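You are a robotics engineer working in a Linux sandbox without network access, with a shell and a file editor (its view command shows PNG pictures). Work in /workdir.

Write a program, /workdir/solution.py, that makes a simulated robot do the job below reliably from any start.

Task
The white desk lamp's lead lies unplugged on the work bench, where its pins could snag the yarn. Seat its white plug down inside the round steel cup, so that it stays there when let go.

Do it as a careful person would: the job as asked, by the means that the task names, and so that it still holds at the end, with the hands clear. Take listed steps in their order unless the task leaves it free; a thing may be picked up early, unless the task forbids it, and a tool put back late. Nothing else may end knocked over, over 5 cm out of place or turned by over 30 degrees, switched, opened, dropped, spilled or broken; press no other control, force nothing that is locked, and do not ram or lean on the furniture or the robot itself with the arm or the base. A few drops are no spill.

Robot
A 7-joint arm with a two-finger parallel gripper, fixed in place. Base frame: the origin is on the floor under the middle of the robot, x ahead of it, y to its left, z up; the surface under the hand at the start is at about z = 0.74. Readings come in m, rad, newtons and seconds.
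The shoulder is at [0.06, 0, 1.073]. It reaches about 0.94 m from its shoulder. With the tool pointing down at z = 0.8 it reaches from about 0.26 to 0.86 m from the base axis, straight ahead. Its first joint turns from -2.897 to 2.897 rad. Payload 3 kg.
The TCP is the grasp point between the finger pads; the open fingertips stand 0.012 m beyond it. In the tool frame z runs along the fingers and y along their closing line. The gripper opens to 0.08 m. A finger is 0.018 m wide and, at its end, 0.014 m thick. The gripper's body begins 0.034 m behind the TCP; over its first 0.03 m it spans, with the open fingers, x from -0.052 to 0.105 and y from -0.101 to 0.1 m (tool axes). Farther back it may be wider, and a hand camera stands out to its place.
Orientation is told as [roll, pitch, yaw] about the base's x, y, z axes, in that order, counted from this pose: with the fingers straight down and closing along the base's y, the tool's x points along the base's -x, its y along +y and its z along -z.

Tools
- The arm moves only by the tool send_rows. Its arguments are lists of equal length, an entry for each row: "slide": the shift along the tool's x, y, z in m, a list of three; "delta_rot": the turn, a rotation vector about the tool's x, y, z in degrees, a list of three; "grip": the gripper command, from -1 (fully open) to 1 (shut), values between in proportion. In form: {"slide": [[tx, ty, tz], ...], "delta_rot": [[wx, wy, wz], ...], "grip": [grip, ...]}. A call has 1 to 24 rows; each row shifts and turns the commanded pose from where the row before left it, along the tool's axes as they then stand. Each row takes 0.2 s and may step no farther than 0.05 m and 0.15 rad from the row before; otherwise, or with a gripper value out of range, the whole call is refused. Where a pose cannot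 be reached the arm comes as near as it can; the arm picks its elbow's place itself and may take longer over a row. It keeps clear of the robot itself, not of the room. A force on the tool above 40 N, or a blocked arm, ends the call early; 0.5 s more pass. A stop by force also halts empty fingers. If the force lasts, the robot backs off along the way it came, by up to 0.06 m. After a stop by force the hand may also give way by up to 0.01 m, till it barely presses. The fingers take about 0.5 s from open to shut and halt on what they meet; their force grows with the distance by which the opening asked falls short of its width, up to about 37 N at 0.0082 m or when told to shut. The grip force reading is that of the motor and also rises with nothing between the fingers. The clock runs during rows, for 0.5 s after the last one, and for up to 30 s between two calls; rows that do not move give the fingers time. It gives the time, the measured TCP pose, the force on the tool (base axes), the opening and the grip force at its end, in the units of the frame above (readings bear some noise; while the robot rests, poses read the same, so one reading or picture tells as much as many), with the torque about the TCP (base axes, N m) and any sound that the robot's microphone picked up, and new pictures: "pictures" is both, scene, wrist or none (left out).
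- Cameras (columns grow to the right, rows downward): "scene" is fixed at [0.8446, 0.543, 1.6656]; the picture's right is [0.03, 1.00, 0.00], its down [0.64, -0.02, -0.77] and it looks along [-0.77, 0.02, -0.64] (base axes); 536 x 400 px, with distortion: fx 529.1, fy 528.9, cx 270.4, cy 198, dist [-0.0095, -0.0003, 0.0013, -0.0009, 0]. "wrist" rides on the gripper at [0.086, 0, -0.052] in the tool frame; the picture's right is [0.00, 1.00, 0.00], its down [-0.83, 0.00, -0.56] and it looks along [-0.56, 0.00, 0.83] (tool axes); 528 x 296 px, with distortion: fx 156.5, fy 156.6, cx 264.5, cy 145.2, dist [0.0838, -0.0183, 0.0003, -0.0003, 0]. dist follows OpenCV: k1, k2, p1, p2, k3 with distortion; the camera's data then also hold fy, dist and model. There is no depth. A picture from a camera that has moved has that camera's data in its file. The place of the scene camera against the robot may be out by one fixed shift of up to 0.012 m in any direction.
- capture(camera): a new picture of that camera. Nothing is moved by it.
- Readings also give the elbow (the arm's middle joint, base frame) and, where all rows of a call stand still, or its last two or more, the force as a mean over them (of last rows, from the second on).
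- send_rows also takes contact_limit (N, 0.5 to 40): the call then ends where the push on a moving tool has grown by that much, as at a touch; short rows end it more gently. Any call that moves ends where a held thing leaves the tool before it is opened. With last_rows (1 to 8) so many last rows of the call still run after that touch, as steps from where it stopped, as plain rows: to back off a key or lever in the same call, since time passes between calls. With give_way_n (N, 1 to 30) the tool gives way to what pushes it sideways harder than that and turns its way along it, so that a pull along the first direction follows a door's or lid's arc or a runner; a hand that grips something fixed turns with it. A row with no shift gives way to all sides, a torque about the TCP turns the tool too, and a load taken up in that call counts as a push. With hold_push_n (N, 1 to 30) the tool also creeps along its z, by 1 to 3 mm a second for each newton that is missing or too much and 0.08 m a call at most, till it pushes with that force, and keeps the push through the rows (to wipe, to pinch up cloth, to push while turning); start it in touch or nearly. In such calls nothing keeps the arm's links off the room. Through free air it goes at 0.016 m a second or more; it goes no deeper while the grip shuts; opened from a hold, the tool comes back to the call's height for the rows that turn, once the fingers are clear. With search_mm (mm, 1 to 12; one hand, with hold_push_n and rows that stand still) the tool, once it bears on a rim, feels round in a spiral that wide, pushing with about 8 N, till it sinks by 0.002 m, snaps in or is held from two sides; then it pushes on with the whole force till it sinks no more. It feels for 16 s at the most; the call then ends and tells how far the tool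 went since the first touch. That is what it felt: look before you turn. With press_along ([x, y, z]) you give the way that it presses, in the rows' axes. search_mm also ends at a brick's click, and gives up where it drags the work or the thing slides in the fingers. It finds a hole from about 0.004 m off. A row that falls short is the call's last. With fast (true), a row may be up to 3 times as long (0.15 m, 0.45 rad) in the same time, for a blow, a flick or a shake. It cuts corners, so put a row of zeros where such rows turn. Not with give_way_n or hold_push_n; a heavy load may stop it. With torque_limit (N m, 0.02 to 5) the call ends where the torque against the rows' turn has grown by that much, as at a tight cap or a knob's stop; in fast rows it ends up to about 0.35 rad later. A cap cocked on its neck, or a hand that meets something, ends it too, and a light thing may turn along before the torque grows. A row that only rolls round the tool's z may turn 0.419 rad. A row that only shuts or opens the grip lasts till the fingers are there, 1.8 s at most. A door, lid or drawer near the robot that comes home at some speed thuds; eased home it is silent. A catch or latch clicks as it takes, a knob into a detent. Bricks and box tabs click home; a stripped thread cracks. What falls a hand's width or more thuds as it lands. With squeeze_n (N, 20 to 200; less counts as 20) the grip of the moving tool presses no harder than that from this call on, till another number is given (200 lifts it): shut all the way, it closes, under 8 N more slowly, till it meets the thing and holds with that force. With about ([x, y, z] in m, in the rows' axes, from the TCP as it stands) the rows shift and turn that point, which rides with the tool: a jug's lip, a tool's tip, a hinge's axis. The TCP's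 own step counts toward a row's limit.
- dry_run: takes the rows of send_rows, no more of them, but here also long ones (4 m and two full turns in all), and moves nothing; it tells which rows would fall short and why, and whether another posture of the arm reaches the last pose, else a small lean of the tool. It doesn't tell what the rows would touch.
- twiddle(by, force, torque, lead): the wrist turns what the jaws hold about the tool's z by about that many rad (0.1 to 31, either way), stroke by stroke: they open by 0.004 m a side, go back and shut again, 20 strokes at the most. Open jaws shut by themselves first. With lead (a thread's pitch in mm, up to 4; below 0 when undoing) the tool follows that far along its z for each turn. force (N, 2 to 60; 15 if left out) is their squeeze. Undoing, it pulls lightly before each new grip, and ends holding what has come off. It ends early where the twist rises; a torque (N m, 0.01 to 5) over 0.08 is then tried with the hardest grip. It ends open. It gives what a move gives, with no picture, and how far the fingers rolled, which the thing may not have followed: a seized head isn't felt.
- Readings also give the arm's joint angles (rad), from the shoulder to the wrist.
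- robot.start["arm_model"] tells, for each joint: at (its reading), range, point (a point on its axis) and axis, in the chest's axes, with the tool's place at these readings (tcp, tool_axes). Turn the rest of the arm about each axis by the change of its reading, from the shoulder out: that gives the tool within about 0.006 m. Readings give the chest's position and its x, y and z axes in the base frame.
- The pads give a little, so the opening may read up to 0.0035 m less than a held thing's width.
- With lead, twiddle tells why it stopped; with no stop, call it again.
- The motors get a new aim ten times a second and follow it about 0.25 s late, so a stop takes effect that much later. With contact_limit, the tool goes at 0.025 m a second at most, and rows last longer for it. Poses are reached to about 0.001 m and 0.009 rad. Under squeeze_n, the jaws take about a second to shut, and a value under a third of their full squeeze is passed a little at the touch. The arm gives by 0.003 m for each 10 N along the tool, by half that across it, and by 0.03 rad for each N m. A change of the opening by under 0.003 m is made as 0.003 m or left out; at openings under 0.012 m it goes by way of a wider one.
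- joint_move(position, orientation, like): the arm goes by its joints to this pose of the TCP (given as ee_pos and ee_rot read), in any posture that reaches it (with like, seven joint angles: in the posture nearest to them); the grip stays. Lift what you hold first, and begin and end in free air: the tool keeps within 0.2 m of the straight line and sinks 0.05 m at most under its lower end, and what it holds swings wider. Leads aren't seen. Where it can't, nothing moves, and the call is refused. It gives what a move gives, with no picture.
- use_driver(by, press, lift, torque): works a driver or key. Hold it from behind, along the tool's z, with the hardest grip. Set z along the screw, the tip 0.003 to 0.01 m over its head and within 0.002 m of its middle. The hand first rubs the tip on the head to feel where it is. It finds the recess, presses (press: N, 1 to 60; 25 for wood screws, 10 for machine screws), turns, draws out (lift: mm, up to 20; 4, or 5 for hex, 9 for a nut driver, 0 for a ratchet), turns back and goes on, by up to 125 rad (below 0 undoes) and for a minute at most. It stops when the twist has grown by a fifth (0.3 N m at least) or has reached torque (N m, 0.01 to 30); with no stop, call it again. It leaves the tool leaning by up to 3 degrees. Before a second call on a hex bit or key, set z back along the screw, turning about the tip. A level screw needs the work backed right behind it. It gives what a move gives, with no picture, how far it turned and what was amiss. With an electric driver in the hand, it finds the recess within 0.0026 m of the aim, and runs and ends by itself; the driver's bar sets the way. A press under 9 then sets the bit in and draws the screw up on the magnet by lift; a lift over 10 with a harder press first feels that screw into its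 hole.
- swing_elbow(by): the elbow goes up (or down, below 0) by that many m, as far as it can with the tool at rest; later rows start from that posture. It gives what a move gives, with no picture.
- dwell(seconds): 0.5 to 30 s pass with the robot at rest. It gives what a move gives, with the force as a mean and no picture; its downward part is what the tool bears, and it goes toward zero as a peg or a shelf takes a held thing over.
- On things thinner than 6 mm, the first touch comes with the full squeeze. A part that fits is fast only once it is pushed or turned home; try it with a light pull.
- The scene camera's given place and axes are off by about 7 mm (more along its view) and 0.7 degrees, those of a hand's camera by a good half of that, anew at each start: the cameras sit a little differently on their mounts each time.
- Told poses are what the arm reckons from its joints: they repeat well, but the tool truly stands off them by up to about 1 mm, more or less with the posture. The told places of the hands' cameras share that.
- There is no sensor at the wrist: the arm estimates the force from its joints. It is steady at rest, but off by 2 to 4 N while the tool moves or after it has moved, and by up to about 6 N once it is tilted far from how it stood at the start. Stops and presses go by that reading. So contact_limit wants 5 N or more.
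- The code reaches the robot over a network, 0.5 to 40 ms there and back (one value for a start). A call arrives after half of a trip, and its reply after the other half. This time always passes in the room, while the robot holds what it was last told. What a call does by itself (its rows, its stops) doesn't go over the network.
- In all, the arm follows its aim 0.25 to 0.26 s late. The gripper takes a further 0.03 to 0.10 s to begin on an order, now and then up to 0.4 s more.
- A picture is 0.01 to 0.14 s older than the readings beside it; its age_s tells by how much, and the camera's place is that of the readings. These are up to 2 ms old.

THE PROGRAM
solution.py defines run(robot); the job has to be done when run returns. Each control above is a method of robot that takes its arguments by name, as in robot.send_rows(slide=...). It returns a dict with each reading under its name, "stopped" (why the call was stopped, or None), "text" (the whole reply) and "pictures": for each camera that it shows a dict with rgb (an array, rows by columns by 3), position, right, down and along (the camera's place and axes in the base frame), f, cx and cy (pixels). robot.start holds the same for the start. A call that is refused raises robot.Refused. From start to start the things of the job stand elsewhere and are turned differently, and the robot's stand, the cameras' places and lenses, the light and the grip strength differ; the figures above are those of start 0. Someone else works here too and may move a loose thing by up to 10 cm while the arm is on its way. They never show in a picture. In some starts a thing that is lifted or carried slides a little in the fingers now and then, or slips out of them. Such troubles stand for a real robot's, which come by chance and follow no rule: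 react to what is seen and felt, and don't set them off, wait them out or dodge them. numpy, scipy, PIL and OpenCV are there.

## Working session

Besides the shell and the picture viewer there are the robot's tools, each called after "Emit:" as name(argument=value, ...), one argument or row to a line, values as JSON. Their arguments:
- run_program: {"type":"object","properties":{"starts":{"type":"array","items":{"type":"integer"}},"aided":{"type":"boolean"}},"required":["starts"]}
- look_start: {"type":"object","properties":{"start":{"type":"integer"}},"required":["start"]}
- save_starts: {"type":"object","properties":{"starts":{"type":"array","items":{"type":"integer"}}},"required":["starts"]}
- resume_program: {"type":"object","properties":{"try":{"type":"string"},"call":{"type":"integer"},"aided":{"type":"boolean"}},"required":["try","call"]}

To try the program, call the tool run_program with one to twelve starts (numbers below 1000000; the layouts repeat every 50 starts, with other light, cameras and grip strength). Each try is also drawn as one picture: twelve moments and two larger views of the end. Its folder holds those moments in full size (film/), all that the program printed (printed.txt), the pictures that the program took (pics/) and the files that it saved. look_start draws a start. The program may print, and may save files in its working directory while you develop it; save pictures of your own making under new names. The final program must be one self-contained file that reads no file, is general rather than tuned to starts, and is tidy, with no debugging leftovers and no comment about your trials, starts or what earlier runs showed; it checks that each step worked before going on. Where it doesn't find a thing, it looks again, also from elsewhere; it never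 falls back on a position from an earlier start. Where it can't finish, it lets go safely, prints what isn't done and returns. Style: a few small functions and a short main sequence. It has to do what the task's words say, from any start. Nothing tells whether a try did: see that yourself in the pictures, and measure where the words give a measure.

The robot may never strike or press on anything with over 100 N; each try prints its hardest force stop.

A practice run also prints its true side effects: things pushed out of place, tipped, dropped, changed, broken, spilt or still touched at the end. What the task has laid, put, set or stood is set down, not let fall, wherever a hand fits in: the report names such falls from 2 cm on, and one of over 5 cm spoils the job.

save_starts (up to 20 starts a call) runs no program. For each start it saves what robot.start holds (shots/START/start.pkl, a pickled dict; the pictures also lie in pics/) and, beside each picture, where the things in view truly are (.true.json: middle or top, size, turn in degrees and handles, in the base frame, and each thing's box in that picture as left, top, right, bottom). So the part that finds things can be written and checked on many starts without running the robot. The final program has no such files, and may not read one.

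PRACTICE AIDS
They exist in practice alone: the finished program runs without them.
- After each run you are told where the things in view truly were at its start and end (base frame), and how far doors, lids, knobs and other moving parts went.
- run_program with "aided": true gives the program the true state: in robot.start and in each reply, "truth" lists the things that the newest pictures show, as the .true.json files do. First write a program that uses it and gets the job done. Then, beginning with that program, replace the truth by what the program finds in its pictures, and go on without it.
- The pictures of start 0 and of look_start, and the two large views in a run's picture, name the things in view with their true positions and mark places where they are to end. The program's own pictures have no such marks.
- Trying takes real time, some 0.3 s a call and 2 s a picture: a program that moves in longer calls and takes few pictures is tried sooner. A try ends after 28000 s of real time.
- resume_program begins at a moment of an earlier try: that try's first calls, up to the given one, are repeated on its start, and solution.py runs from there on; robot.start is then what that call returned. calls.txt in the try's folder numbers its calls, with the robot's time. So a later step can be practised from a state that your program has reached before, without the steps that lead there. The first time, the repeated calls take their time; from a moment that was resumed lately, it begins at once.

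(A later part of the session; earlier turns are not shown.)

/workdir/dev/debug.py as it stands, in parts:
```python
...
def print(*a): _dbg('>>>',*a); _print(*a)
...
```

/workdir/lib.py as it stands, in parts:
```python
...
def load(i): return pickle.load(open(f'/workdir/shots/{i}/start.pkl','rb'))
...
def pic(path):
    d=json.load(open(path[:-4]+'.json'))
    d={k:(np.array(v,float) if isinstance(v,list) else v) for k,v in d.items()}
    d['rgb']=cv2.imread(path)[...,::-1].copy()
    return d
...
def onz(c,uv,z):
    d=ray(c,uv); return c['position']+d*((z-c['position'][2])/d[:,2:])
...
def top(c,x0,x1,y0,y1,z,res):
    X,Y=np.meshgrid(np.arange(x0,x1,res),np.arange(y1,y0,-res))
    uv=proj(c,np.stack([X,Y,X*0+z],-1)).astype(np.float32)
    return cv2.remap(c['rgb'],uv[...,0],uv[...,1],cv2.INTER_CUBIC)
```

View /workdir/start0/pics/000_scene.png

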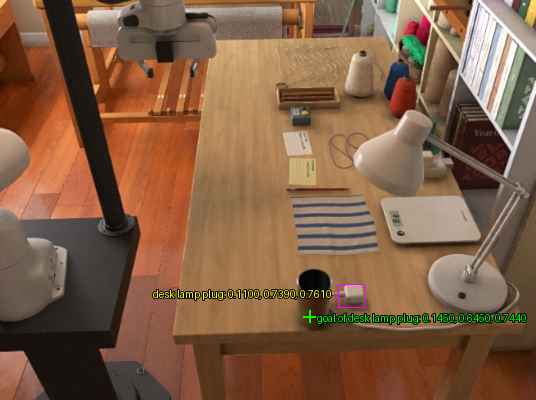

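```bash
cd /workdir; ls runs | tail -30; ls runs/053_start1045; cat lib.py | head -80; cat mont.py | head -40; ls tmp | wc -l
```

```text
044_start566619
044_start610070
044_start61263
044_start777721
044_start82714
044_start845272
044_start913823
048_start1005
048_start1015
048_start1019
048_start1036
048_start1040
048_start170465
049_start170465
050_start170465
051_start170465
052_start170465
053_start1027
053_start1029
053_start1032
053_start1033
053_start1034
053_start1037
053_start1045
053_start170465
053_start21451
053_start48802
053_start523358
053_start7300
054_start1045
calls.txt
dbg.txt
film
film.png
log.pkl
pics
printed.txt
solution.py
import pickle,json,numpy as np,cv2
np.set_printoptions(precision=4,suppress=True,linewidth=160)
def load(i): return pickle.load(open(f'/workdir/shots/{i}/start.pkl','rb'))
def truth(i):
    t={}
    for c in ('wrist','scene'):
        for th in json.load(open(f'/workdir/shots/{i}/pics/000_{c}.true.json'))['things']: t[th['name']]=th
    return t
def pic(path):
    d=json.load(open(path[:-4]+'.json'))
    d={k:(np.array(v,float) if isinstance(v,list) else v) for k,v in d.items()}
    d['rgb']=cv2.imread(path)[...,::-1].copy()
    return d
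def proj(c,P):
    P=np.asarray(P,float)-c['position']
    z=P@c['along']; x=P@c['right']/z; y=P@c['down']/z
    k1,k2,p1,p2,k3=c['dist']; r=np.minimum(x*x+y*y,4.0)
    s=1+k1*r+k2*r*r+k3*r**3
    u=x*s+2*p1*x*y+p2*(r+2*x*x); v=y*s+p1*(r+2*y*y)+2*p2*x*y
    o=np.stack([c['f']*u+c['cx'],c['fy']*v+c['cy']],-1)
    o[z<0]=-1e4
    return o
def ray(c,uv):
    K=np.array([[c['f'],0,c['cx']],[0,c['fy'],c['cy']],[0,0,1]])
    n=cv2.undistortPointsIter(np.array(uv,float).reshape(-1,1,2),K,np.array(c['dist'],float),None,None,(3,50,1e-9)).reshape(-1,2)
    d=n[:,:1]*c['right']+n[:,1:]*c['down']+c['along']
    return d/np.linalg.norm(d,axis=1,keepdims=True)
def onz(c,uv,z):
    d=ray(c,uv); return c['position']+d*((z-c['position'][2])/d[:,2:])
def tri(obs):
    A=np.zeros((3,3));b=np.zeros(3)
    for o,d in obs:
        M=np.eye(3)-np.outer(d,d);A+=M;b+=M@o
    return np.linalg.solve(A,b)
def top(c,x0,x1,y0,y1,z,res):
    X,Y=np.meshgrid(np.arange(x0,x1,res),np.arange(y1,y0,-res))
    uv=proj(c,np.stack([X,Y,X*0+z],-1)).astype(np.float32)
    return cv2.remap(c['rgb'],uv[...,0],uv[...,1],cv2.INTER_CUBIC)
import cv2,numpy as np,glob,sys
run=glob.glob(f"/workdir/runs/{sys.argv[1]}"+("" if "_" in sys.argv[1] else "_*"))[0]; cam=sys.argv[2]; cols=int(sys.argv[3]); sc=float(sys.argv[4])
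f=sorted(glob.glob(f'{run}/pics/*{cam}.png'))
if len(sys.argv)>5: f=eval('f'+sys.argv[5])
ims=[]
for x in f:
    im=cv2.imread(x)
    if len(sys.argv)>6:
        a,b,c,d=map(int,sys.argv[6].split(',')); im=im[b:d,a:c]
    im=cv2.resize(im,None,fx=sc,fy=sc,interpolation=cv2.INTER_CUBIC)
    cv2.putText(im,x.split('/')[-1][:3],(3,16),0,.55,(0,255,0),2); ims.append(im)
while len(ims)%cols: ims.append(ims[0]*0)
cv2.imwrite(f'/workdir/tmp/{cam}.png',np.vstack([np.hstack(ims[i:i+cols]) for i in range(0,len(ims),cols)]))
47
```

```bash
cd /workdir; python3 - <<'E'
import json,glob,pickle,numpy as np
for s in range(50):
    fs=glob.glob(f'shots/{s}/pics/*scene*.true.json') or glob.glob(f'shots/{1000+s}/pics/*scene*.true.json')
    if not fs: print(s,'none'); continue
    t=json.load(open(fs[0]))['things']
    d={x['name']:x.get('centre') or x.get('top') for x in t}
    p=d.get('desk lamp plug'); c=d.get('steel cup')
    print(s,p,c, None if p is None or c is None else round(float(np.hypot(p[0]-c[0],p[1]-c[1])),3), [x['name'] for x in t if x['name'] not in('desk lamp plug','steel cup')])
E
```

```text
0 [0.11, 0.739, 0.761] [0.145, 0.645, 0.744] 0.1 []
1 [0.06, 0.834, 0.761] [-0.007, 0.749, 0.744] 0.108 []
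2 [0.11, 0.834, 0.761] [0.148, 0.725, 0.798] 0.115 []
3 [0.11, 0.734, 0.761] [0.056, 0.536, 0.798] 0.205 []
4 [0.11, 0.784, 0.761] [0.074, 0.552, 0.798] 0.235 []
5 [0.11, 0.784, 0.761] [0.115, 0.661, 0.744] 0.123 []
6 [0.632, 0.477, 0.761] [0.283, 0.564, 0.798] 0.36 ['old warp slip', 'pencil']
7 [0.16, 0.834, 0.761] [0.067, 0.629, 0.798] 0.225 []
8 [0.11, 0.784, 0.761] [0.152, 0.613, 0.744] 0.176 []
9 [0.597, 0.513, 0.761] [0.269, 0.45, 0.798] 0.334 []
10 [0.11, 0.784, 0.761] [0.03, 0.504, 0.744] 0.291 []
11 [0.597, 0.442, 0.761] [0.218, 0.398, 0.798] 0.382 []
12 [0.16, 0.784, 0.761] [0.036, 0.445, 0.798] 0.361 []
13 [0.11, 0.784, 0.761] [0.039, 0.58, 0.798] 0.216 []
14 [0.06, 0.734, 0.761] None None []
15 [0.11, 0.784, 0.761] [0.002, 0.702, 0.798] 0.136 []
16 [0.597, 0.513, 0.761] [0.365, 0.492, 0.798] 0.233 []
17 [0.632, 0.477, 0.761] [0.235, 0.414, 0.798] 0.402 []
18 [0.16, 0.784, 0.761] [0.023, 0.583, 0.798] 0.243 []
19 [0.597, 0.442, 0.761] [0.253, 0.407, 0.798] 0.346 []
20 [0.11, 0.784, 0.761] [0.113, 0.568, 0.744] 0.216 []
21 [0.597, 0.512, 0.761] [0.304, 0.516, 0.798] 0.293 []
22 [0.11, 0.834, 0.761] [0.006, 0.5, 0.744] 0.35 []
23 [0.668, 0.442, 0.761] [0.322, 0.53, 0.798] 0.357 []
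24 [0.16, 0.834, 0.761] [0.085, 0.493, 0.798] 0.349 []
25 [0.668, 0.442, 0.761] [0.372, 0.509, 0.798] 0.303 []
26 [0.16, 0.784, 0.761] [0.065, 0.451, 0.798] 0.346 []
27 [0.06, 0.784, 0.761] None None []
28 [0.11, 0.784, 0.761] [0.023, 0.482, 0.798] 0.314 []
29 [0.06, 0.734, 0.761] [0.008, 0.605, 0.798] 0.139 []
30 [0.632, 0.548, 0.761] [0.338, 0.362, 0.798] 0.348 []
31 [0.16, 0.784, 0.761] [0.025, 0.615, 0.798] 0.216 []
32 [0.11, 0.784, 0.761] [0.062, 0.658, 0.798] 0.135 []
33 [0.11, 0.834, 0.761] [0.057, 0.685, 0.744] 0.158 []
34 [0.16, 0.734, 0.761] [0.095, 0.63, 0.744] 0.123 []
35 [0.11, 0.834, 0.761] None None []
36 [0.06, 0.834, 0.761] [0.044, 0.543, 0.744] 0.291 []
37 [0.11, 0.834, 0.761] [0.132, 0.681, 0.798] 0.155 []
38 [0.11, 0.784, 0.761] [0.121, 0.447, 0.798] 0.337 []
39 [0.668, 0.512, 0.761] [0.365, 0.513, 0.798] 0.303 []
40 [0.11, 0.784, 0.761] [0.022, 0.521, 0.744] 0.277 []
41 [0.668, 0.512, 0.761] [0.305, 0.4, 0.798] 0.38 []
42 [0.16, 0.834, 0.761] [0.146, 0.602, 0.798] 0.232 []
43 [0.632, 0.477, 0.761] [0.26, 0.467, 0.798] 0.372 []
44 [0.632, 0.477, 0.761] [0.288, 0.572, 0.744] 0.357 []
45 [0.11, 0.784, 0.761] [0.051, 0.637, 0.744] 0.158 []
46 [0.632, 0.477, 0.761] [0.26, 0.369, 0.798] 0.387 []
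47 [0.06, 0.834, 0.761] [0.09, 0.586, 0.744] 0.25 []
48 [0.632, 0.548, 0.761] [0.329, 0.606, 0.744] 0.309 []
49 [0.597, 0.513, 0.761] [0.276, 0.562, 0.798] 0.325 []
```

View /workdir/runs/053_start1045/film.png

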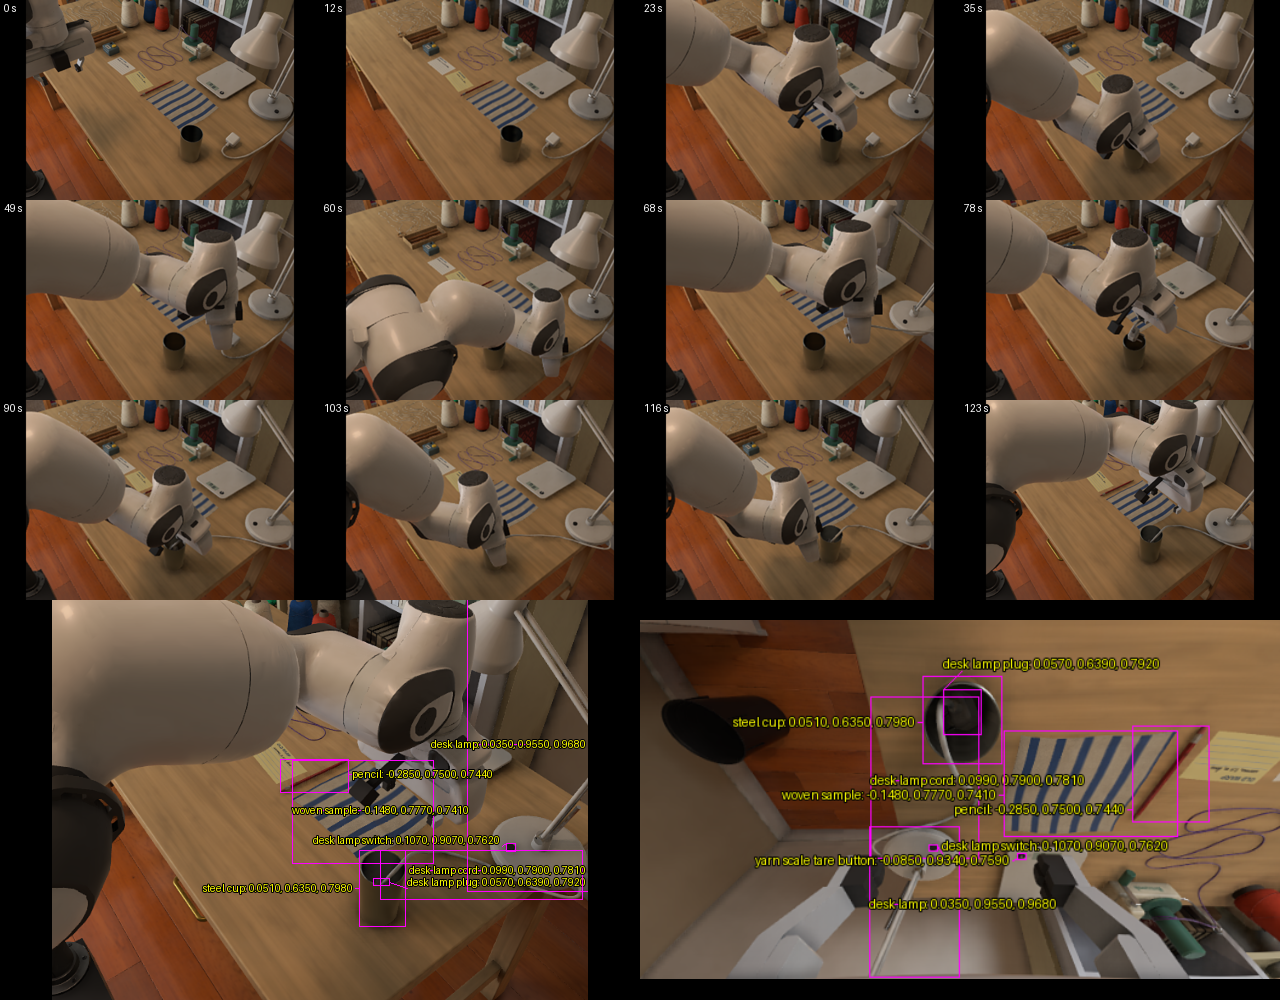

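```bash
cd /workdir; python3 - <<'E'
from lib import *
c=pic('start0/pics/000_scene.png')
for name,uv,z in [('base centre',(467,280),0.765),('lead exit',(508,286),0.755)]:
    print(name,onz(c,[uv],z))
path=[(508,286),(517,292),(512,302),(490,317),(455,326),(420,327),(385,326),(362,322),(352,308),(351,297)]
P=onz(c,path,0.744); print(np.linalg.norm(np.diff(P,axis=0),axis=1).sum())
im=top(c,-0.1,0.4,0.5,1.25,0.745,0.0008); cv2.imwrite('tmp/top0.png',im[...,::-1])
E
```

```text
base centre [[0.0697 1.0035 0.765 ]]
lead exit [[0.081  1.0952 0.755 ]]
0.4828809653737584
```

```bash
cd /workdir; cp dev/main.py solution.py; cmp solution.py dev/main_v6.py && echo same; python3 -m pyflakes solution.py 2>&1 | head; grep -n "open(\|truth\|print(" solution.py; python3 - <<'E'
import random,os,re
used={int(re.search(r'start(\d+)',d).group(1)) for d in os.listdir('/workdir/runs') if 'start' in d}|{int(d) for d in os.listdir('/workdir/shots') if d.isdigit()}
random.seed(2512)
lay=list(range(50)); random.shuffle(lay)
out=[]
for l in lay:
    while True:
        s=random.randrange(100,19999)*50+l
        if s not in used: break
    out.append(s)
for i in range(0,50,10): print(out[i:i+10])
E
```

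```text
same
python3.13: No module named pyflakes
649:            print("Trouble:", trouble)
654:    print("Not done: the plug is not seen to be in the cup." if job.way_out is None else "The plug is in the cup.")
656:        print("Not done: the cup is not back in its place.")
[785595, 274012, 841786, 319751, 72733, 724174, 128658, 257422, 520144, 415388]
[465568, 766110, 7799, 139759, 823866, 288979, 680931, 113326, 808513, 8904]
[134861, 416677, 814139, 432815, 978282, 503855, 668634, 948256, 853175, 374453]
[337592, 258385, 822993, 196400, 833169, 988520, 138721, 535087, 794178, 146248]
[719964, 254102, 584367, 615741, 342990, 67080, 874973, 559557, 334797, 348546]
```

Emit:
run_program(
  starts=[785595,274012,841786,319751,72733,724174,128658,257422,520144,415388],
)

```text
start 785595: the program ran to its end; ended at 108 s after 80 calls; force stops 0; side effects: none; picture: runs/055_start785595/film.png
truly, at the start (base frame, m): desk lamp plug middle [0.11, 0.784, 0.761], turned 2.0 degrees; steel cup top [0.051, 0.637, 0.744], turned -139.0 degrees; steel cup middle [0.051, 0.637, 0.798], turned -139.0 degrees
truly, at the end (base frame, m): desk lamp plug middle [0.057, 0.639, 0.792], turned 118.0 degrees; steel cup top [0.051, 0.635, 0.744], turned -139.0 degrees; steel cup middle [0.051, 0.635, 0.798], turned -139.0 degrees; desk lamp cord middle [0.092, 0.785, 0.781]; desk lamp middle [0.025, 0.949, 0.968], turned -92.0 degrees; desk lamp switch middle [0.096, 0.9, 0.762], slid to -0.0 (shut 0.0, open 0.002); woven sample middle [-0.148, 0.777, 0.741], its own corners [[-0.256, 0.671, 0.742], [-0.039, 0.676, 0.741], [-0.043, 0.876, 0.741], [-0.26, 0.871, 0.741]], 100% lying open; yarn scale tare button middle [-0.085, 0.934, 0.759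], slid to -0.0 (shut 0.0, open 0.002); pencil middle [-0.285, 0.75, 0.744], turned 88.0 degrees
truly, parts that move: yarn scale tare button slides from 0 (shut) to 2 (open) mm: -0 at the start, -0 to -0 on the way, -0 at the end; tool drawer slides from 0 (shut) to 300 (open) mm: 0 at the start, 0 to 0 on the way, 0 at the end; desk lamp switch slides from 0 (shut) to 2 (open) mm: -0 at the start, -0 to -0 on the way, -0 at the end
The plug is in the cup.

start 274012: the program ran to its end; ended at 59 s after 43 calls; force stops 0; side effects: none; picture: runs/055_start274012/film.png
truly, at the start (base frame, m): desk lamp plug middle [0.16, 0.784, 0.761], turned 2.0 degrees; steel cup middle [0.036, 0.445, 0.798], turned -11.0 degrees
truly, at the end (base frame, m): desk lamp plug middle [0.041, 0.449, 0.789], turned 106.0 degrees; steel cup top [0.035, 0.445, 0.744], turned -11.0 degrees; steel cup middle [0.035, 0.445, 0.798], turned -11.0 degrees; desk lamp cord middle [0.092, 0.633, 0.784]; woven sample middle [-0.098, 0.777, 0.741], its own corners [[-0.206, 0.671, 0.742], [0.011, 0.676, 0.741], [0.007, 0.876, 0.741], [-0.21, 0.871, 0.741]], 100% lying open; tool drawer middle [-0.182, 0.586, 0.626], slid to 0.0 (shut 0.0, open 0.3); pencil middle [-0.235, 0.75, 0.744], turned 88.0 degrees
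truly, parts that move: yarn scale tare button slides from 0 (shut) to 2 (open) mm: -0 at the start, -0 to -0 on the way, -0 at the end; desk lamp switch slides from 0 (shut) to 2 (open) mm: -0 at the start, -0 to -0 on the way, -0 at the end; tool drawer slides from 0 (shut) to 300 (open) mm: 0 at the start, 0 to 0 on the way, 0 at the end
The plug is in the cup.

start 841786: the program ran to its end; ended at 55 s after 41 calls; force stops 0; side effects: none; picture: runs/055_start841786/film.png
truly, at the start (base frame, m): desk lamp plug middle [0.06, 0.834, 0.761], turned 2.0 degrees; steel cup top [0.044, 0.543, 0.744], turned -83.0 degrees; steel cup middle [0.044, 0.543, 0.798], turned -83.0 degrees
truly, at the end (base frame, m): desk lamp plug middle [0.049, 0.548, 0.79], turned 113.0 degrees; steel cup top [0.044, 0.543, 0.744], turned -83.0 degrees; steel cup middle [0.044, 0.543, 0.798], turned -83.0 degrees; desk lamp cord middle [0.068, 0.736, 0.783]; woven sample middle [-0.198, 0.827, 0.741], its own corners [[-0.306, 0.721, 0.742], [-0.089, 0.726, 0.741], [-0.093, 0.926, 0.741], [-0.31, 0.921, 0.741]], 100% lying open; desk lamp switch middle [0.043, 0.942, 0.762], slid to -0.0 (shut 0.0, open 0.002); desk lamp middle [-0.011, 1.009, 0.968], turned -108.0 degrees
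truly, parts that move: yarn scale tare button slides from 0 (shut) to 2 (open) mm: -0 at the start, -0 to -0 on the way, -0 at the end; desk lamp switch slides from 0 (shut) to 2 (open) mm: -0 at the start, -0 to -0 on the way, -0 at the end; tool drawer slides from 0 (shut) to 300 (open) mm: 0 at the start, 0 to 0 on the way, 0 at the end
The plug is in the cup.

start 319751: the program ran to its end; ended at 119 s after 83 calls; force stops 0; side effects: none; picture: runs/055_start319751/film.png
truly, at the start (base frame, m): desk lamp plug middle [0.06, 0.834, 0.761], turned 2.0 degrees; steel cup top [-0.007, 0.749, 0.744], turned -178.0 degrees
truly, at the end (base frame, m): desk lamp plug middle [-0.001, 0.752, 0.793], turned 117.0 degrees; steel cup top [-0.007, 0.748, 0.744], turned -179.0 degrees; steel cup middle [-0.007, 0.748, 0.798], turned -179.0 degrees; desk lamp cord middle [0.038, 0.871, 0.78]; desk lamp middle [-0.024, 1.001, 0.968], turned -89.0 degrees; desk lamp switch middle [0.05, 0.955, 0.762], slid to -0.0 (shut 0.0, open 0.002); woven sample middle [-0.198, 0.827, 0.741], its own corners [[-0.306, 0.721, 0.742], [-0.089, 0.726, 0.741], [-0.093, 0.926, 0.741], [-0.31, 0.921, 0.741]], 100% lying open; yarn scale tare button middle [-0.135, 0.984, 0.759], slid to -0.0 (shut 0.0, open 0.002); pencil middle [-0.335, 0.8, 0.744], turned 88.0 degrees; yarn scale middle [-0.19, 1.07, 0.749], turned 0.0 degrees
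truly, parts that move: yarn scale tare button slides from 0 (shut) to 2 (open) mm: -0 at the start, -0 to -0 on the way, -0 at the end; desk lamp switch slides from 0 (shut) to 2 (open) mm: -0 at the start, -0 to -0 on the way, -0 at the end
The plug is in the cup.

start 72733: the program ran to its end; ended at 123 s after 92 calls; force stops 0; side effects: none; picture: runs/055_start72733/film.png
truly, at the start (base frame, m): desk lamp plug middle [0.11, 0.834, 0.761], turned 2.0 degrees; steel cup top [0.057, 0.685, 0.744], turned 59.0 degrees
truly, at the end (base frame, m): desk lamp plug middle [0.061, 0.69, 0.792], turned 123.0 degrees; steel cup top [0.056, 0.685, 0.744], turned 59.0 degrees; steel cup middle [0.056, 0.685, 0.798], turned 59.0 degrees; desk lamp cord middle [0.096, 0.836, 0.781]; desk lamp middle [0.034, 1.004, 0.968], turned -94.0 degrees; desk lamp switch middle [0.103, 0.952, 0.762], slid to -0.0 (shut 0.0, open 0.002); woven sample middle [-0.148, 0.827, 0.741], its own corners [[-0.256, 0.721, 0.742], [-0.039, 0.726, 0.741], [-0.043, 0.926, 0.741], [-0.26, 0.921, 0.741]], 100% lying open; yarn scale tare button middle [-0.085, 0.984, 0.759], slid to -0.0 (shut 0.0, open 0.002); pencil middle [-0.285, 0.8, 0.744], turned 88.0 degrees
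truly, parts that move: yarn scale tare button slides from 0 (shut) to 2 (open) mm: -0 at the start, -0 to -0 on the way, -0 at the end; tool drawer slides from 0 (shut) to 300 (open) mm: 0 at the start, 0 to 0 on the way, 0 at the end; desk lamp switch slides from 0 (shut) to 2 (open) mm: -0 at the start, -0 to -0 on the way, -0 at the end
The plug is in the cup.

start 724174: the program ran to its end; ended at 57 s after 43 calls; force stops 0; side effects: none; picture: runs/055_start724174/film.png
truly, at the start (base frame, m): desk lamp plug middle [0.16, 0.834, 0.761], turned 2.0 degrees; steel cup top [0.085, 0.493, 0.744], turned -47.0 degrees; steel cup middle [0.085, 0.493, 0.798], turned -47.0 degrees
truly, at the end (base frame, m): desk lamp plug middle [0.09, 0.497, 0.789], turned 108.0 degrees; steel cup top [0.085, 0.493, 0.744], turned -47.0 degrees; steel cup middle [0.085, 0.493, 0.798], turned -47.0 degrees; desk lamp cord middle [0.125, 0.686, 0.784]; woven sample middle [-0.098, 0.827, 0.741], its own corners [[-0.206, 0.721, 0.742], [0.011, 0.726, 0.741], [0.007, 0.926, 0.741], [-0.21, 0.921, 0.741]], 100% lying open
truly, parts that move: yarn scale tare button slides from 0 (shut) to 2 (open) mm: -0 at the start, -0 to -0 on the way, -0 at the end; desk lamp switch slides from 0 (shut) to 2 (open) mm: -0 at the start, -0 to -0 on the way, -0 at the end; tool drawer slides from 0 (shut) to 300 (open) mm: 0 at the start, 0 to 0 on the way, 0 at the end
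The plug is in the cup.

start 128658: the program ran to its end; ended at 122 s after 92 calls; force stops 0; side effects: none; picture: runs/055_start128658/film.png
truly, at the start (base frame, m): desk lamp plug middle [0.11, 0.784, 0.761], turned 2.0 degrees; steel cup top [0.152, 0.613, 0.744], turned -81.0 degrees
truly, at the end (base frame, m): desk lamp plug middle [0.154, 0.609, 0.791], turned 132.0 degrees; steel cup middle [0.15, 0.603, 0.798], turned -81.0 degrees; desk lamp cord middle [0.145, 0.771, 0.783]; desk lamp middle [0.032, 0.952, 0.968], turned -86.0 degrees; desk lamp switch middle [0.107, 0.91, 0.762], slid to -0.0 (shut 0.0, open 0.002); woven sample middle [-0.148, 0.777, 0.741], its own corners [[-0.256, 0.671, 0.742], [-0.039, 0.676, 0.741], [-0.043, 0.876, 0.741], [-0.26, 0.871, 0.741]], 100% lying open; yarn scale tare button middle [-0.085, 0.934, 0.759], slid to -0.0 (shut 0.0, open 0.002)
truly, parts that move: yarn scale tare button slides from 0 (shut) to 2 (open) mm: -0 at the start, -0 to -0 on the way, -0 at the end; desk lamp switch slides from 0 (shut) to 2 (open) mm: -0 at the start, -0 to -0 on the way, -0 at the end
The plug is in the cup.

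start 257422: the program ran to its end; ended at 57 s after 43 calls; force stops 0; side effects: none; picture: runs/055_start257422/film.png
truly, at the start (base frame, m): desk lamp plug middle [0.11, 0.834, 0.761], turned 2.0 degrees; steel cup middle [0.006, 0.5, 0.798], turned -8.0 degrees
truly, at the end (base frame, m): desk lamp plug middle [0.011, 0.504, 0.789], turned 108.0 degrees; steel cup middle [0.006, 0.5, 0.798], turned -9.0 degrees; desk lamp cord middle [0.055, 0.691, 0.784]; woven sample middle [-0.148, 0.827, 0.741], its own corners [[-0.256, 0.721, 0.742], [-0.039, 0.726, 0.741], [-0.043, 0.926, 0.741], [-0.26, 0.921, 0.741]], 100% lying open; tool drawer middle [-0.232, 0.636, 0.626], slid to 0.0 (shut 0.0, open 0.3); desk lamp switch middle [0.063, 0.928, 0.762], slid to -0.0 (shut 0.0, open 0.002)
truly, parts that move: yarn scale tare button slides from 0 (shut) to 2 (open) mm: -0 at the start, -0 to -0 on the way, -0 at the end; desk lamp switch slides from 0 (shut) to 2 (open) mm: -0 at the start, -0 to -0 on the way, -0 at the end; tool drawer slides from 0 (shut) to 300 (open) mm: 0 at the start, 0 to 0 on the way, 0 at the end
The plug is in the cup.

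start 520144: the program ran to its end; ended at 58 s after 42 calls; force stops 0; side effects: none; picture: runs/055_start520144/film.png
truly, at the start (base frame, m): desk lamp plug middle [0.632, 0.477, 0.761], turned -43.0 degrees; steel cup top [0.288, 0.572, 0.744], turned 32.0 degrees
truly, at the end (base frame, m): desk lamp plug middle [0.294, 0.568, 0.786], turned 42.0 degrees; steel cup middle [0.288, 0.572, 0.798], turned 32.0 degrees; pencil middle [0.329, 0.732, 0.744], turned 43.0 degrees; desk lamp cord middle [0.481, 0.553, 0.783]; woven sample middle [0.445, 0.654, 0.741], its own corners [[0.293, 0.656, 0.742], [0.45, 0.506, 0.741], [0.589, 0.65, 0.741], [0.432, 0.8, 0.741]], 100% lying open; old warp slip middle [0.24, 0.771, 0.74], its own corners [[0.171, 0.795, 0.74], [0.252, 0.698, 0.74], [0.31, 0.747, 0.74], [0.229, 0.844, 0.74]], 100% lying open; yarn scale tare button middle [0.6, 0.721, 0.759], slid to -0.0 (shut 0.0, open 0.002); warp card middle [0.134, 0.87, 0.74], turned -41.0 degrees; desk lamp switch middle [0.649, 0.588, 0.762], slid to -0.0 (shut 0.0, open 0.002); desk lamp middle [0.693, 0.662, 0.968], turned -178.0 degrees; ball winder crank middle [0.474, 0.948, 0.769], turned to -0.0 degrees (shut 0.0, open 360.0); yarn scale middle [0.622, 0.82, 0.749], turned -45.0 degrees; leftover yarn middle [0.336, 0.995, 0.757]
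truly, parts that move: yarn scale tare button slides from 0 (shut) to 2 (open) mm: -0 at the start, -0 to -0 on the way, -0 at the end; desk lamp switch slides from 0 (shut) to 2 (open) mm: -0 at the start, -0 to -0 on the way, -0 at the end; ball winder crank turns from 0 (shut) to 360 (open) degrees: -0 at the start, -0 to -0 on the way, -0 at the end
The plug is in the cup.

start 415388: the program ran to its end; ended at 57 s after 43 calls; force stops 0; side effects: none; picture: runs/055_start415388/film.png
truly, at the start (base frame, m): desk lamp plug middle [0.11, 0.784, 0.761], turned 2.0 degrees; steel cup top [0.121, 0.447, 0.744], turned 83.0 degrees; steel cup middle [0.121, 0.447, 0.798], turned 83.0 degrees
truly, at the end (base frame, m): desk lamp plug middle [0.126, 0.452, 0.79], turned 120.0 degrees; steel cup top [0.121, 0.447, 0.744], turned 82.0 degrees; steel cup middle [0.121, 0.447, 0.798], turned 82.0 degrees; desk lamp cord middle [0.125, 0.644, 0.784]
truly, parts that move: yarn scale tare button slides from 0 (shut) to 2 (open) mm: -0 at the start, -0 to -0 on the way, -0 at the end; desk lamp switch slides from 0 (shut) to 2 (open) mm: -0 at the start, -0 to -0 on the way, -0 at the end; tool drawer slides from 0 (shut) to 300 (open) mm: 0 at the start, 0 to 0 on the way, 0 at the end
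The plug is in the cup.
```

View /workdir/runs/055_start520144/film.png

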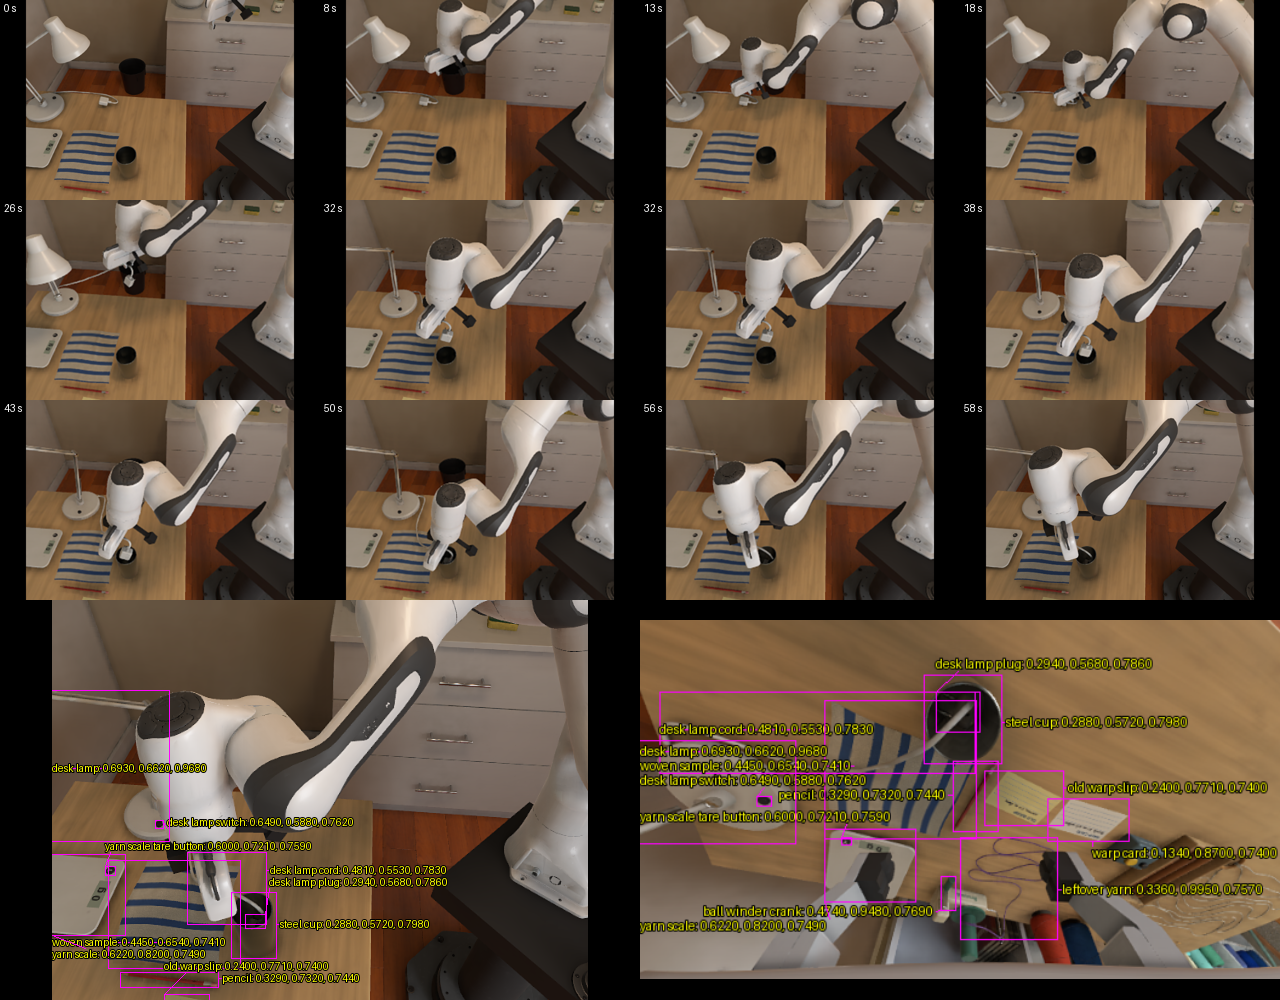

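Emit:
run_program(
  starts=[465568,766110,7799,139759,823866,288979,680931,113326,808513,8904],
)

```text
start 465568: the program ran to its end; ended at 58 s after 44 calls; force stops 0; side effects: none; picture: runs/056_start465568/film.png
truly, at the start (base frame, m): desk lamp plug middle [0.16, 0.784, 0.761], turned 2.0 degrees; steel cup top [0.023, 0.583, 0.744], turned 159.0 degrees; steel cup middle [0.023, 0.583, 0.798], turned 159.0 degrees
truly, at the end (base frame, m): desk lamp plug middle [0.029, 0.586, 0.788], turned 97.0 degrees; steel cup middle [0.023, 0.583, 0.798], turned 158.0 degrees; desk lamp cord middle [0.115, 0.75, 0.783]; woven sample middle [-0.098, 0.777, 0.741], its own corners [[-0.206, 0.671, 0.742], [0.011, 0.676, 0.741], [0.007, 0.876, 0.741], [-0.21, 0.871, 0.741]], 100% lying open; desk lamp middle [0.076, 0.952, 0.968], turned -99.0 degrees; desk lamp switch middle [0.139, 0.895, 0.762], slid to -0.0 (shut 0.0, open 0.002); pencil middle [-0.235, 0.75, 0.744], turned 88.0 degrees; yarn scale tare button middle [-0.035, 0.934, 0.759], slid to -0.0 (shut 0.0, open 0.002); old warp slip middle [-0.325, 0.715, 0.74], its own corners [[-0.392, 0.683, 0.74], [-0.265, 0.672, 0.74], [-0.258, 0.747, 0.74], [-0.385, 0.758, 0.74]], 100% lying open
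truly, parts that move: yarn scale tare button slides from 0 (shut) to 2 (open) mm: -0 at the start, -0 to -0 on the way, -0 at the end; desk lamp switch slides from 0 (shut) to 2 (open) mm: -0 at the start, -0 to -0 on the way, -0 at the end
The plug is in the cup.

start 766110: the program ran to its end; ended at 56 s after 42 calls; force stops 0; side effects: none; picture: runs/056_start766110/film.png
truly, at the start (base frame, m): desk lamp plug middle [0.11, 0.784, 0.761], turned 2.0 degrees; steel cup middle [0.03, 0.504, 0.798], turned -96.0 degrees
truly, at the end (base frame, m): desk lamp plug middle [0.036, 0.507, 0.786], turned 105.0 degrees; steel cup middle [0.03, 0.504, 0.798], turned -96.0 degrees; desk lamp cord middle [0.084, 0.688, 0.784]; woven sample middle [-0.148, 0.777, 0.741], its own corners [[-0.256, 0.671, 0.742], [-0.039, 0.676, 0.741], [-0.043, 0.876, 0.741], [-0.26, 0.871, 0.741]], 100% lying open; desk lamp switch middle [0.081, 0.885, 0.762], slid to -0.0 (shut 0.0, open 0.002); desk lamp middle [0.03, 0.955, 0.968], turned -111.0 degrees; pencil middle [-0.285, 0.75, 0.744], turned 88.0 degrees
truly, parts that move: desk lamp switch slides from 0 (shut) to 2 (open) mm: -0 at the start, -0 to -0 on the way, -0 at the end; yarn scale tare button slides from 0 (shut) to 2 (open) mm: -0 at the start, -0 to -0 on the way, -0 at the end
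The plug is in the cup.

start 7799: the program ran to its end; ended at 60 s after 46 calls; force stops 0; side effects: none; picture: runs/056_start7799/film.png
truly, at the start (base frame, m): desk lamp plug middle [0.597, 0.513, 0.761], turned -43.0 degrees; steel cup top [0.276, 0.562, 0.744], turned -162.0 degrees; steel cup middle [0.276, 0.562, 0.798], turned -162.0 degrees
truly, at the end (base frame, m): desk lamp plug middle [0.281, 0.558, 0.787], turned 40.0 degrees; steel cup top [0.276, 0.562, 0.744], turned -162.0 degrees; steel cup middle [0.276, 0.562, 0.798], turned -162.0 degrees; desk lamp cord middle [0.468, 0.565, 0.783]; woven sample middle [0.409, 0.69, 0.741], its own corners [[0.258, 0.691, 0.742], [0.415, 0.542, 0.741], [0.554, 0.686, 0.741], [0.396, 0.835, 0.741]], 100% lying open; pencil middle [0.293, 0.767, 0.744], turned 43.0 degrees; old warp slip middle [0.205, 0.806, 0.74], its own corners [[0.135, 0.83, 0.74], [0.216, 0.733, 0.74], [0.275, 0.782, 0.74], [0.193, 0.879, 0.74]], 100% lying open; tool drawer middle [0.215, 0.614, 0.626], slid to 0.0 (shut 0.0, open 0.3); yarn scale tare button middle [0.565, 0.756, 0.759], slid to -0.0 (shut 0.0, open 0.002); desk lamp switch middle [0.628, 0.621, 0.762], slid to -0.0 (shut 0.0, open 0.002); desk lamp middle [0.66, 0.701, 0.968], turned -169.0 degrees; warp card middle [0.099, 0.905, 0.74], turned -41.0 degrees
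truly, parts that move: yarn scale tare button slides from 0 (shut) to 2 (open) mm: -0 at the start, -0 to -0 on the way, -0 at the end; desk lamp switch slides from 0 (shut) to 2 (open) mm: -0 at the start, -0 to -0 on the way, -0 at the end; tool drawer slides from 0 (shut) to 300 (open) mm: 0 at the start, 0 to 0 on the way, 0 at the end; ball winder crank turns from 0 (shut) to 360 (open) degrees: -0 at the start, -0 to -0 on the way, -0 at the end
The plug is in the cup.

start 139759: the program ran to its end; ended at 57 s after 42 calls; force stops 0; side effects: none; picture: runs/056_start139759/film.png
truly, at the start (base frame, m): desk lamp plug middle [0.597, 0.512, 0.761], turned -43.0 degrees; steel cup middle [0.269, 0.45, 0.798], turned 105.0 degrees
truly, at the end (base frame, m): desk lamp plug middle [0.275, 0.447, 0.788], turned 54.0 degrees; steel cup middle [0.269, 0.45, 0.798], turned 104.0 degrees; desk lamp cord middle [0.457, 0.502, 0.783]; woven sample middle [0.41, 0.69, 0.741], its own corners [[0.258, 0.691, 0.742], [0.415, 0.542, 0.741], [0.554, 0.685, 0.741], [0.397, 0.835, 0.741]], 100% lying open; pencil middle [0.293, 0.767, 0.744], turned 43.0 degrees; tool drawer middle [0.215, 0.614, 0.626], slid to 0.0 (shut 0.0, open 0.3); old warp slip middle [0.205, 0.806, 0.74], its own corners [[0.135, 0.83, 0.74], [0.217, 0.733, 0.74], [0.275, 0.782, 0.74], [0.193, 0.879, 0.74]], 100% lying open; desk lamp switch middle [0.634, 0.611, 0.762], slid to -0.0 (shut 0.0, open 0.002); desk lamp middle [0.672, 0.689, 0.968], turned -173.0 degrees; yarn scale tare button middle [0.565, 0.756, 0.759], slid to -0.0 (shut 0.0, open 0.002)
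truly, parts that move: yarn scale tare button slides from 0 (shut) to 2 (open) mm: -0 at the start, -0 to -0 on the way, -0 at the end; desk lamp switch slides from 0 (shut) to 2 (open) mm: -0 at the start, -0 to -0 on the way, -0 at the end; tool drawer slides from 0 (shut) to 300 (open) mm: 0 at the start, 0 to 0 on the way, 0 at the end
The plug is in the cup.

start 823866: the program ran to its end; ended at 55 s after 44 calls; force stops 0; side effects: none; picture: runs/056_start823866/film.png
truly, at the start (base frame, m): desk lamp plug middle [0.597, 0.512, 0.761], turned -43.0 degrees; steel cup top [0.366, 0.491, 0.744], turned -43.0 degrees
truly, at the end (base frame, m): desk lamp plug middle [0.372, 0.489, 0.788], turned 49.0 degrees; steel cup top [0.366, 0.491, 0.744], turned -43.0 degrees; steel cup middle [0.365, 0.491, 0.798], turned -43.0 degrees; desk lamp cord middle [0.553, 0.534, 0.781]; woven sample middle [0.41, 0.69, 0.741], its own corners [[0.258, 0.691, 0.742], [0.415, 0.542, 0.741], [0.554, 0.685, 0.741], [0.397, 0.835, 0.741]], 100% lying open; desk lamp middle [0.647, 0.689, 0.968], turned -136.0 degrees; pencil middle [0.293, 0.767, 0.744], turned 43.0 degrees; desk lamp switch middle [0.664, 0.604, 0.762], slid to -0.0 (shut 0.0, open 0.002); yarn scale tare button middle [0.565, 0.756, 0.759], slid to -0.0 (shut 0.0, open 0.002); old warp slip middle [0.205, 0.806, 0.74], its own corners [[0.135, 0.83, 0.74], [0.217, 0.733, 0.74], [0.275, 0.782, 0.74], [0.193, 0.879, 0.74]], 100% lying open; yarn scale middle [0.587, 0.856, 0.749], turned -45.0 degrees
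truly, parts that move: yarn scale tare button slides from 0 (shut) to 2 (open) mm: -0 at the start, -0 to -0 on the way, -0 at the end; desk lamp switch slides from 0 (shut) to 2 (open) mm: -0 at the start, -0 to -0 on the way, -0 at the end
The plug is in the cup.

start 288979: the program ran to its end; ended at 108 s after 77 calls; force stops 0; side effects: none; picture: runs/056_start288979/film.png
truly, at the start (base frame, m): desk lamp plug middle [0.06, 0.734, 0.761], turned 2.0 degrees; steel cup middle [0.008, 0.605, 0.798], turned 134.0 degrees
truly, at the end (base frame, m): desk lamp plug middle [0.013, 0.609, 0.791], turned 121.0 degrees; steel cup middle [0.008, 0.604, 0.798], turned 134.0 degrees; desk lamp cord middle [0.047, 0.748, 0.781]; desk lamp middle [-0.022, 0.899, 0.968], turned -89.0 degrees; desk lamp switch middle [0.051, 0.854, 0.762], slid to -0.0 (shut 0.0, open 0.002); woven sample middle [-0.198, 0.727, 0.741], its own corners [[-0.306, 0.621, 0.742], [-0.089, 0.626, 0.741], [-0.093, 0.826, 0.741], [-0.31, 0.821, 0.741]], 100% lying open; yarn scale tare button middle [-0.135, 0.884, 0.759], slid to -0.0 (shut 0.0, open 0.002); pencil middle [-0.335, 0.7, 0.744], turned 88.0 degrees; yarn scale middle [-0.19, 0.97, 0.749], turned 0.0 degrees
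truly, parts that move: yarn scale tare button slides from 0 (shut) to 2 (open) mm: -0 at the start, -0 to -0 on the way, -0 at the end; tool drawer slides from 0 (shut) to 300 (open) mm: 0 at the start, 0 to 0 on the way, 0 at the end; desk lamp switch slides from 0 (shut) to 2 (open) mm: -0 at the start, -0 to -0 on the way, -0 at the end
The plug is in the cup.

start 680931: the program ran to its end; ended at 57 s after 45 calls; force stops 0; side effects: none; picture: runs/056_start680931/film.png
truly, at the start (base frame, m): desk lamp plug middle [0.16, 0.784, 0.761], turned 2.0 degrees; steel cup top [0.025, 0.615, 0.744], turned 81.0 degrees
truly, at the end (base frame, m): desk lamp plug middle [0.032, 0.618, 0.788], turned 96.0 degrees; steel cup top [0.025, 0.615, 0.744], turned 81.0 degrees; steel cup middle [0.025, 0.615, 0.798], turned 81.0 degrees; desk lamp cord middle [0.122, 0.779, 0.782]; woven sample middle [-0.098, 0.777, 0.741], its own corners [[-0.206, 0.671, 0.742], [0.011, 0.676, 0.741], [0.007, 0.876, 0.741], [-0.21, 0.871, 0.741]], 100% lying open; desk lamp middle [0.071, 0.946, 0.968], turned -87.0 degrees; desk lamp switch middle [0.146, 0.903, 0.762], slid to -0.0 (shut 0.0, open 0.002); yarn scale tare button middle [-0.035, 0.934, 0.759], slid to -0.0 (shut 0.0, open 0.002); pencil middle [-0.235, 0.75, 0.744], turned 88.0 degrees; old warp slip middle [-0.325, 0.715, 0.74], its own corners [[-0.392, 0.683, 0.74], [-0.265, 0.672, 0.74], [-0.258, 0.747, 0.74], [-0.385, 0.758, 0.74]], 100% lying open; yarn scale middle [-0.09, 1.02, 0.749], turned 0.0 degrees
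truly, parts that move: yarn scale tare button slides from 0 (shut) to 2 (open) mm: -0 at the start, -0 to -0 on the way, -0 at the end; desk lamp switch slides from 0 (shut) to 2 (open) mm: -0 at the start, -0 to -0 on the way, -0 at the end
The plug is in the cup.

start 113326: the program ran to its end; ended at 56 s after 41 calls; force stops 0; side effects: none; picture: runs/056_start113326/film.png
truly, at the start (base frame, m): desk lamp plug middle [0.16, 0.784, 0.761], turned 2.0 degrees; steel cup top [0.065, 0.451, 0.744], turned 23.0 degrees; steel cup middle [0.065, 0.451, 0.798], turned 23.0 degrees
truly, at the end (base frame, m): desk lamp plug middle [0.071, 0.454, 0.789], turned 107.0 degrees; steel cup top [0.065, 0.451, 0.744], turned 23.0 degrees; steel cup middle [0.065, 0.451, 0.798], turned 23.0 degrees; desk lamp cord middle [0.111, 0.639, 0.785]; woven sample middle [-0.098, 0.777, 0.741], its own corners [[-0.206, 0.671, 0.742], [0.011, 0.676, 0.741], [0.007, 0.876, 0.741], [-0.21, 0.871, 0.741]], 100% lying open; tool drawer middle [-0.182, 0.586, 0.626], slid to 0.0 (shut 0.0, open 0.3); desk lamp switch middle [0.114, 0.88, 0.762], slid to -0.0 (shut 0.0, open 0.002)
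truly, parts that move: yarn scale tare button slides from 0 (shut) to 2 (open) mm: -0 at the start, -0 to -0 on the way, -0 at the end; desk lamp switch slides from 0 (shut) to 2 (open) mm: -0 at the start, -0 to -0 on the way, -0 at the end; tool drawer slides from 0 (shut) to 300 (open) mm: 0 at the start, 0 to 0 on the way, 0 at the end
The plug is in the cup.

start 808513: the program ran to its end; ended at 54 s after 41 calls; force stops 0; side effects: none; picture: runs/056_start808513/film.png
truly, at the start (base frame, m): desk lamp plug middle [0.11, 0.784, 0.761], turned 2.0 degrees; steel cup top [0.039, 0.58, 0.744], turned 93.0 degrees; steel cup middle [0.039, 0.58, 0.798], turned 93.0 degrees
truly, at the end (base frame, m): desk lamp plug middle [0.045, 0.584, 0.788], turned 106.0 degrees; steel cup top [0.039, 0.58, 0.744], turned 93.0 degrees; steel cup middle [0.039, 0.58, 0.798], turned 93.0 degrees; desk lamp cord middle [0.102, 0.761, 0.783]; woven sample middle [-0.148, 0.777, 0.741], its own corners [[-0.256, 0.671, 0.742], [-0.039, 0.676, 0.741], [-0.043, 0.876, 0.741], [-0.26, 0.871, 0.741]], 100% lying open; desk lamp middle [0.03, 0.949, 0.968], turned -87.0 degrees; desk lamp switch middle [0.104, 0.906, 0.762], slid to -0.0 (shut 0.0, open 0.002); yarn scale tare button middle [-0.085, 0.934, 0.759], slid to -0.0 (shut 0.0, open 0.002); pencil middle [-0.285, 0.75, 0.744], turned 88.0 degrees
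truly, parts that move: yarn scale tare button slides from 0 (shut) to 2 (open) mm: -0 at the start, -0 to -0 on the way, -0 at the end; desk lamp switch slides from 0 (shut) to 2 (open) mm: -0 at the start, -0 to -0 on the way, -0 at the end
The plug is in the cup.

start 8904: the program ran to its end; ended at 54 s after 43 calls; force stops 0; side effects: none; picture: runs/056_start8904/film.png
truly, at the start (base frame, m): desk lamp plug middle [0.11, 0.784, 0.761], turned 2.0 degrees; steel cup middle [0.074, 0.552, 0.798], turned -1.0 degrees
truly, at the end (base frame, m): desk lamp plug middle [0.079, 0.556, 0.788], turned 113.0 degrees; steel cup middle [0.074, 0.552, 0.798], turned -1.0 degrees; desk lamp cord middle [0.122, 0.74, 0.783]; woven sample middle [-0.148, 0.777, 0.741], its own corners [[-0.256, 0.671, 0.742], [-0.039, 0.676, 0.741], [-0.043, 0.876, 0.741], [-0.26, 0.871, 0.741]], 100% lying open; desk lamp switch middle [0.109, 0.906, 0.762], slid to -0.0 (shut 0.0, open 0.002); desk lamp middle [0.039, 0.955, 0.968], turned -92.0 degrees
truly, parts that move: desk lamp switch slides from 0 (shut) to 2 (open) mm: -0 at the start, -0 to -0 on the way, -0 at the end; yarn scale tare button slides from 0 (shut) to 2 (open) mm: -0 at the start, -0 to -0 on the way, -0 at the end
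The plug is in the cup.
```

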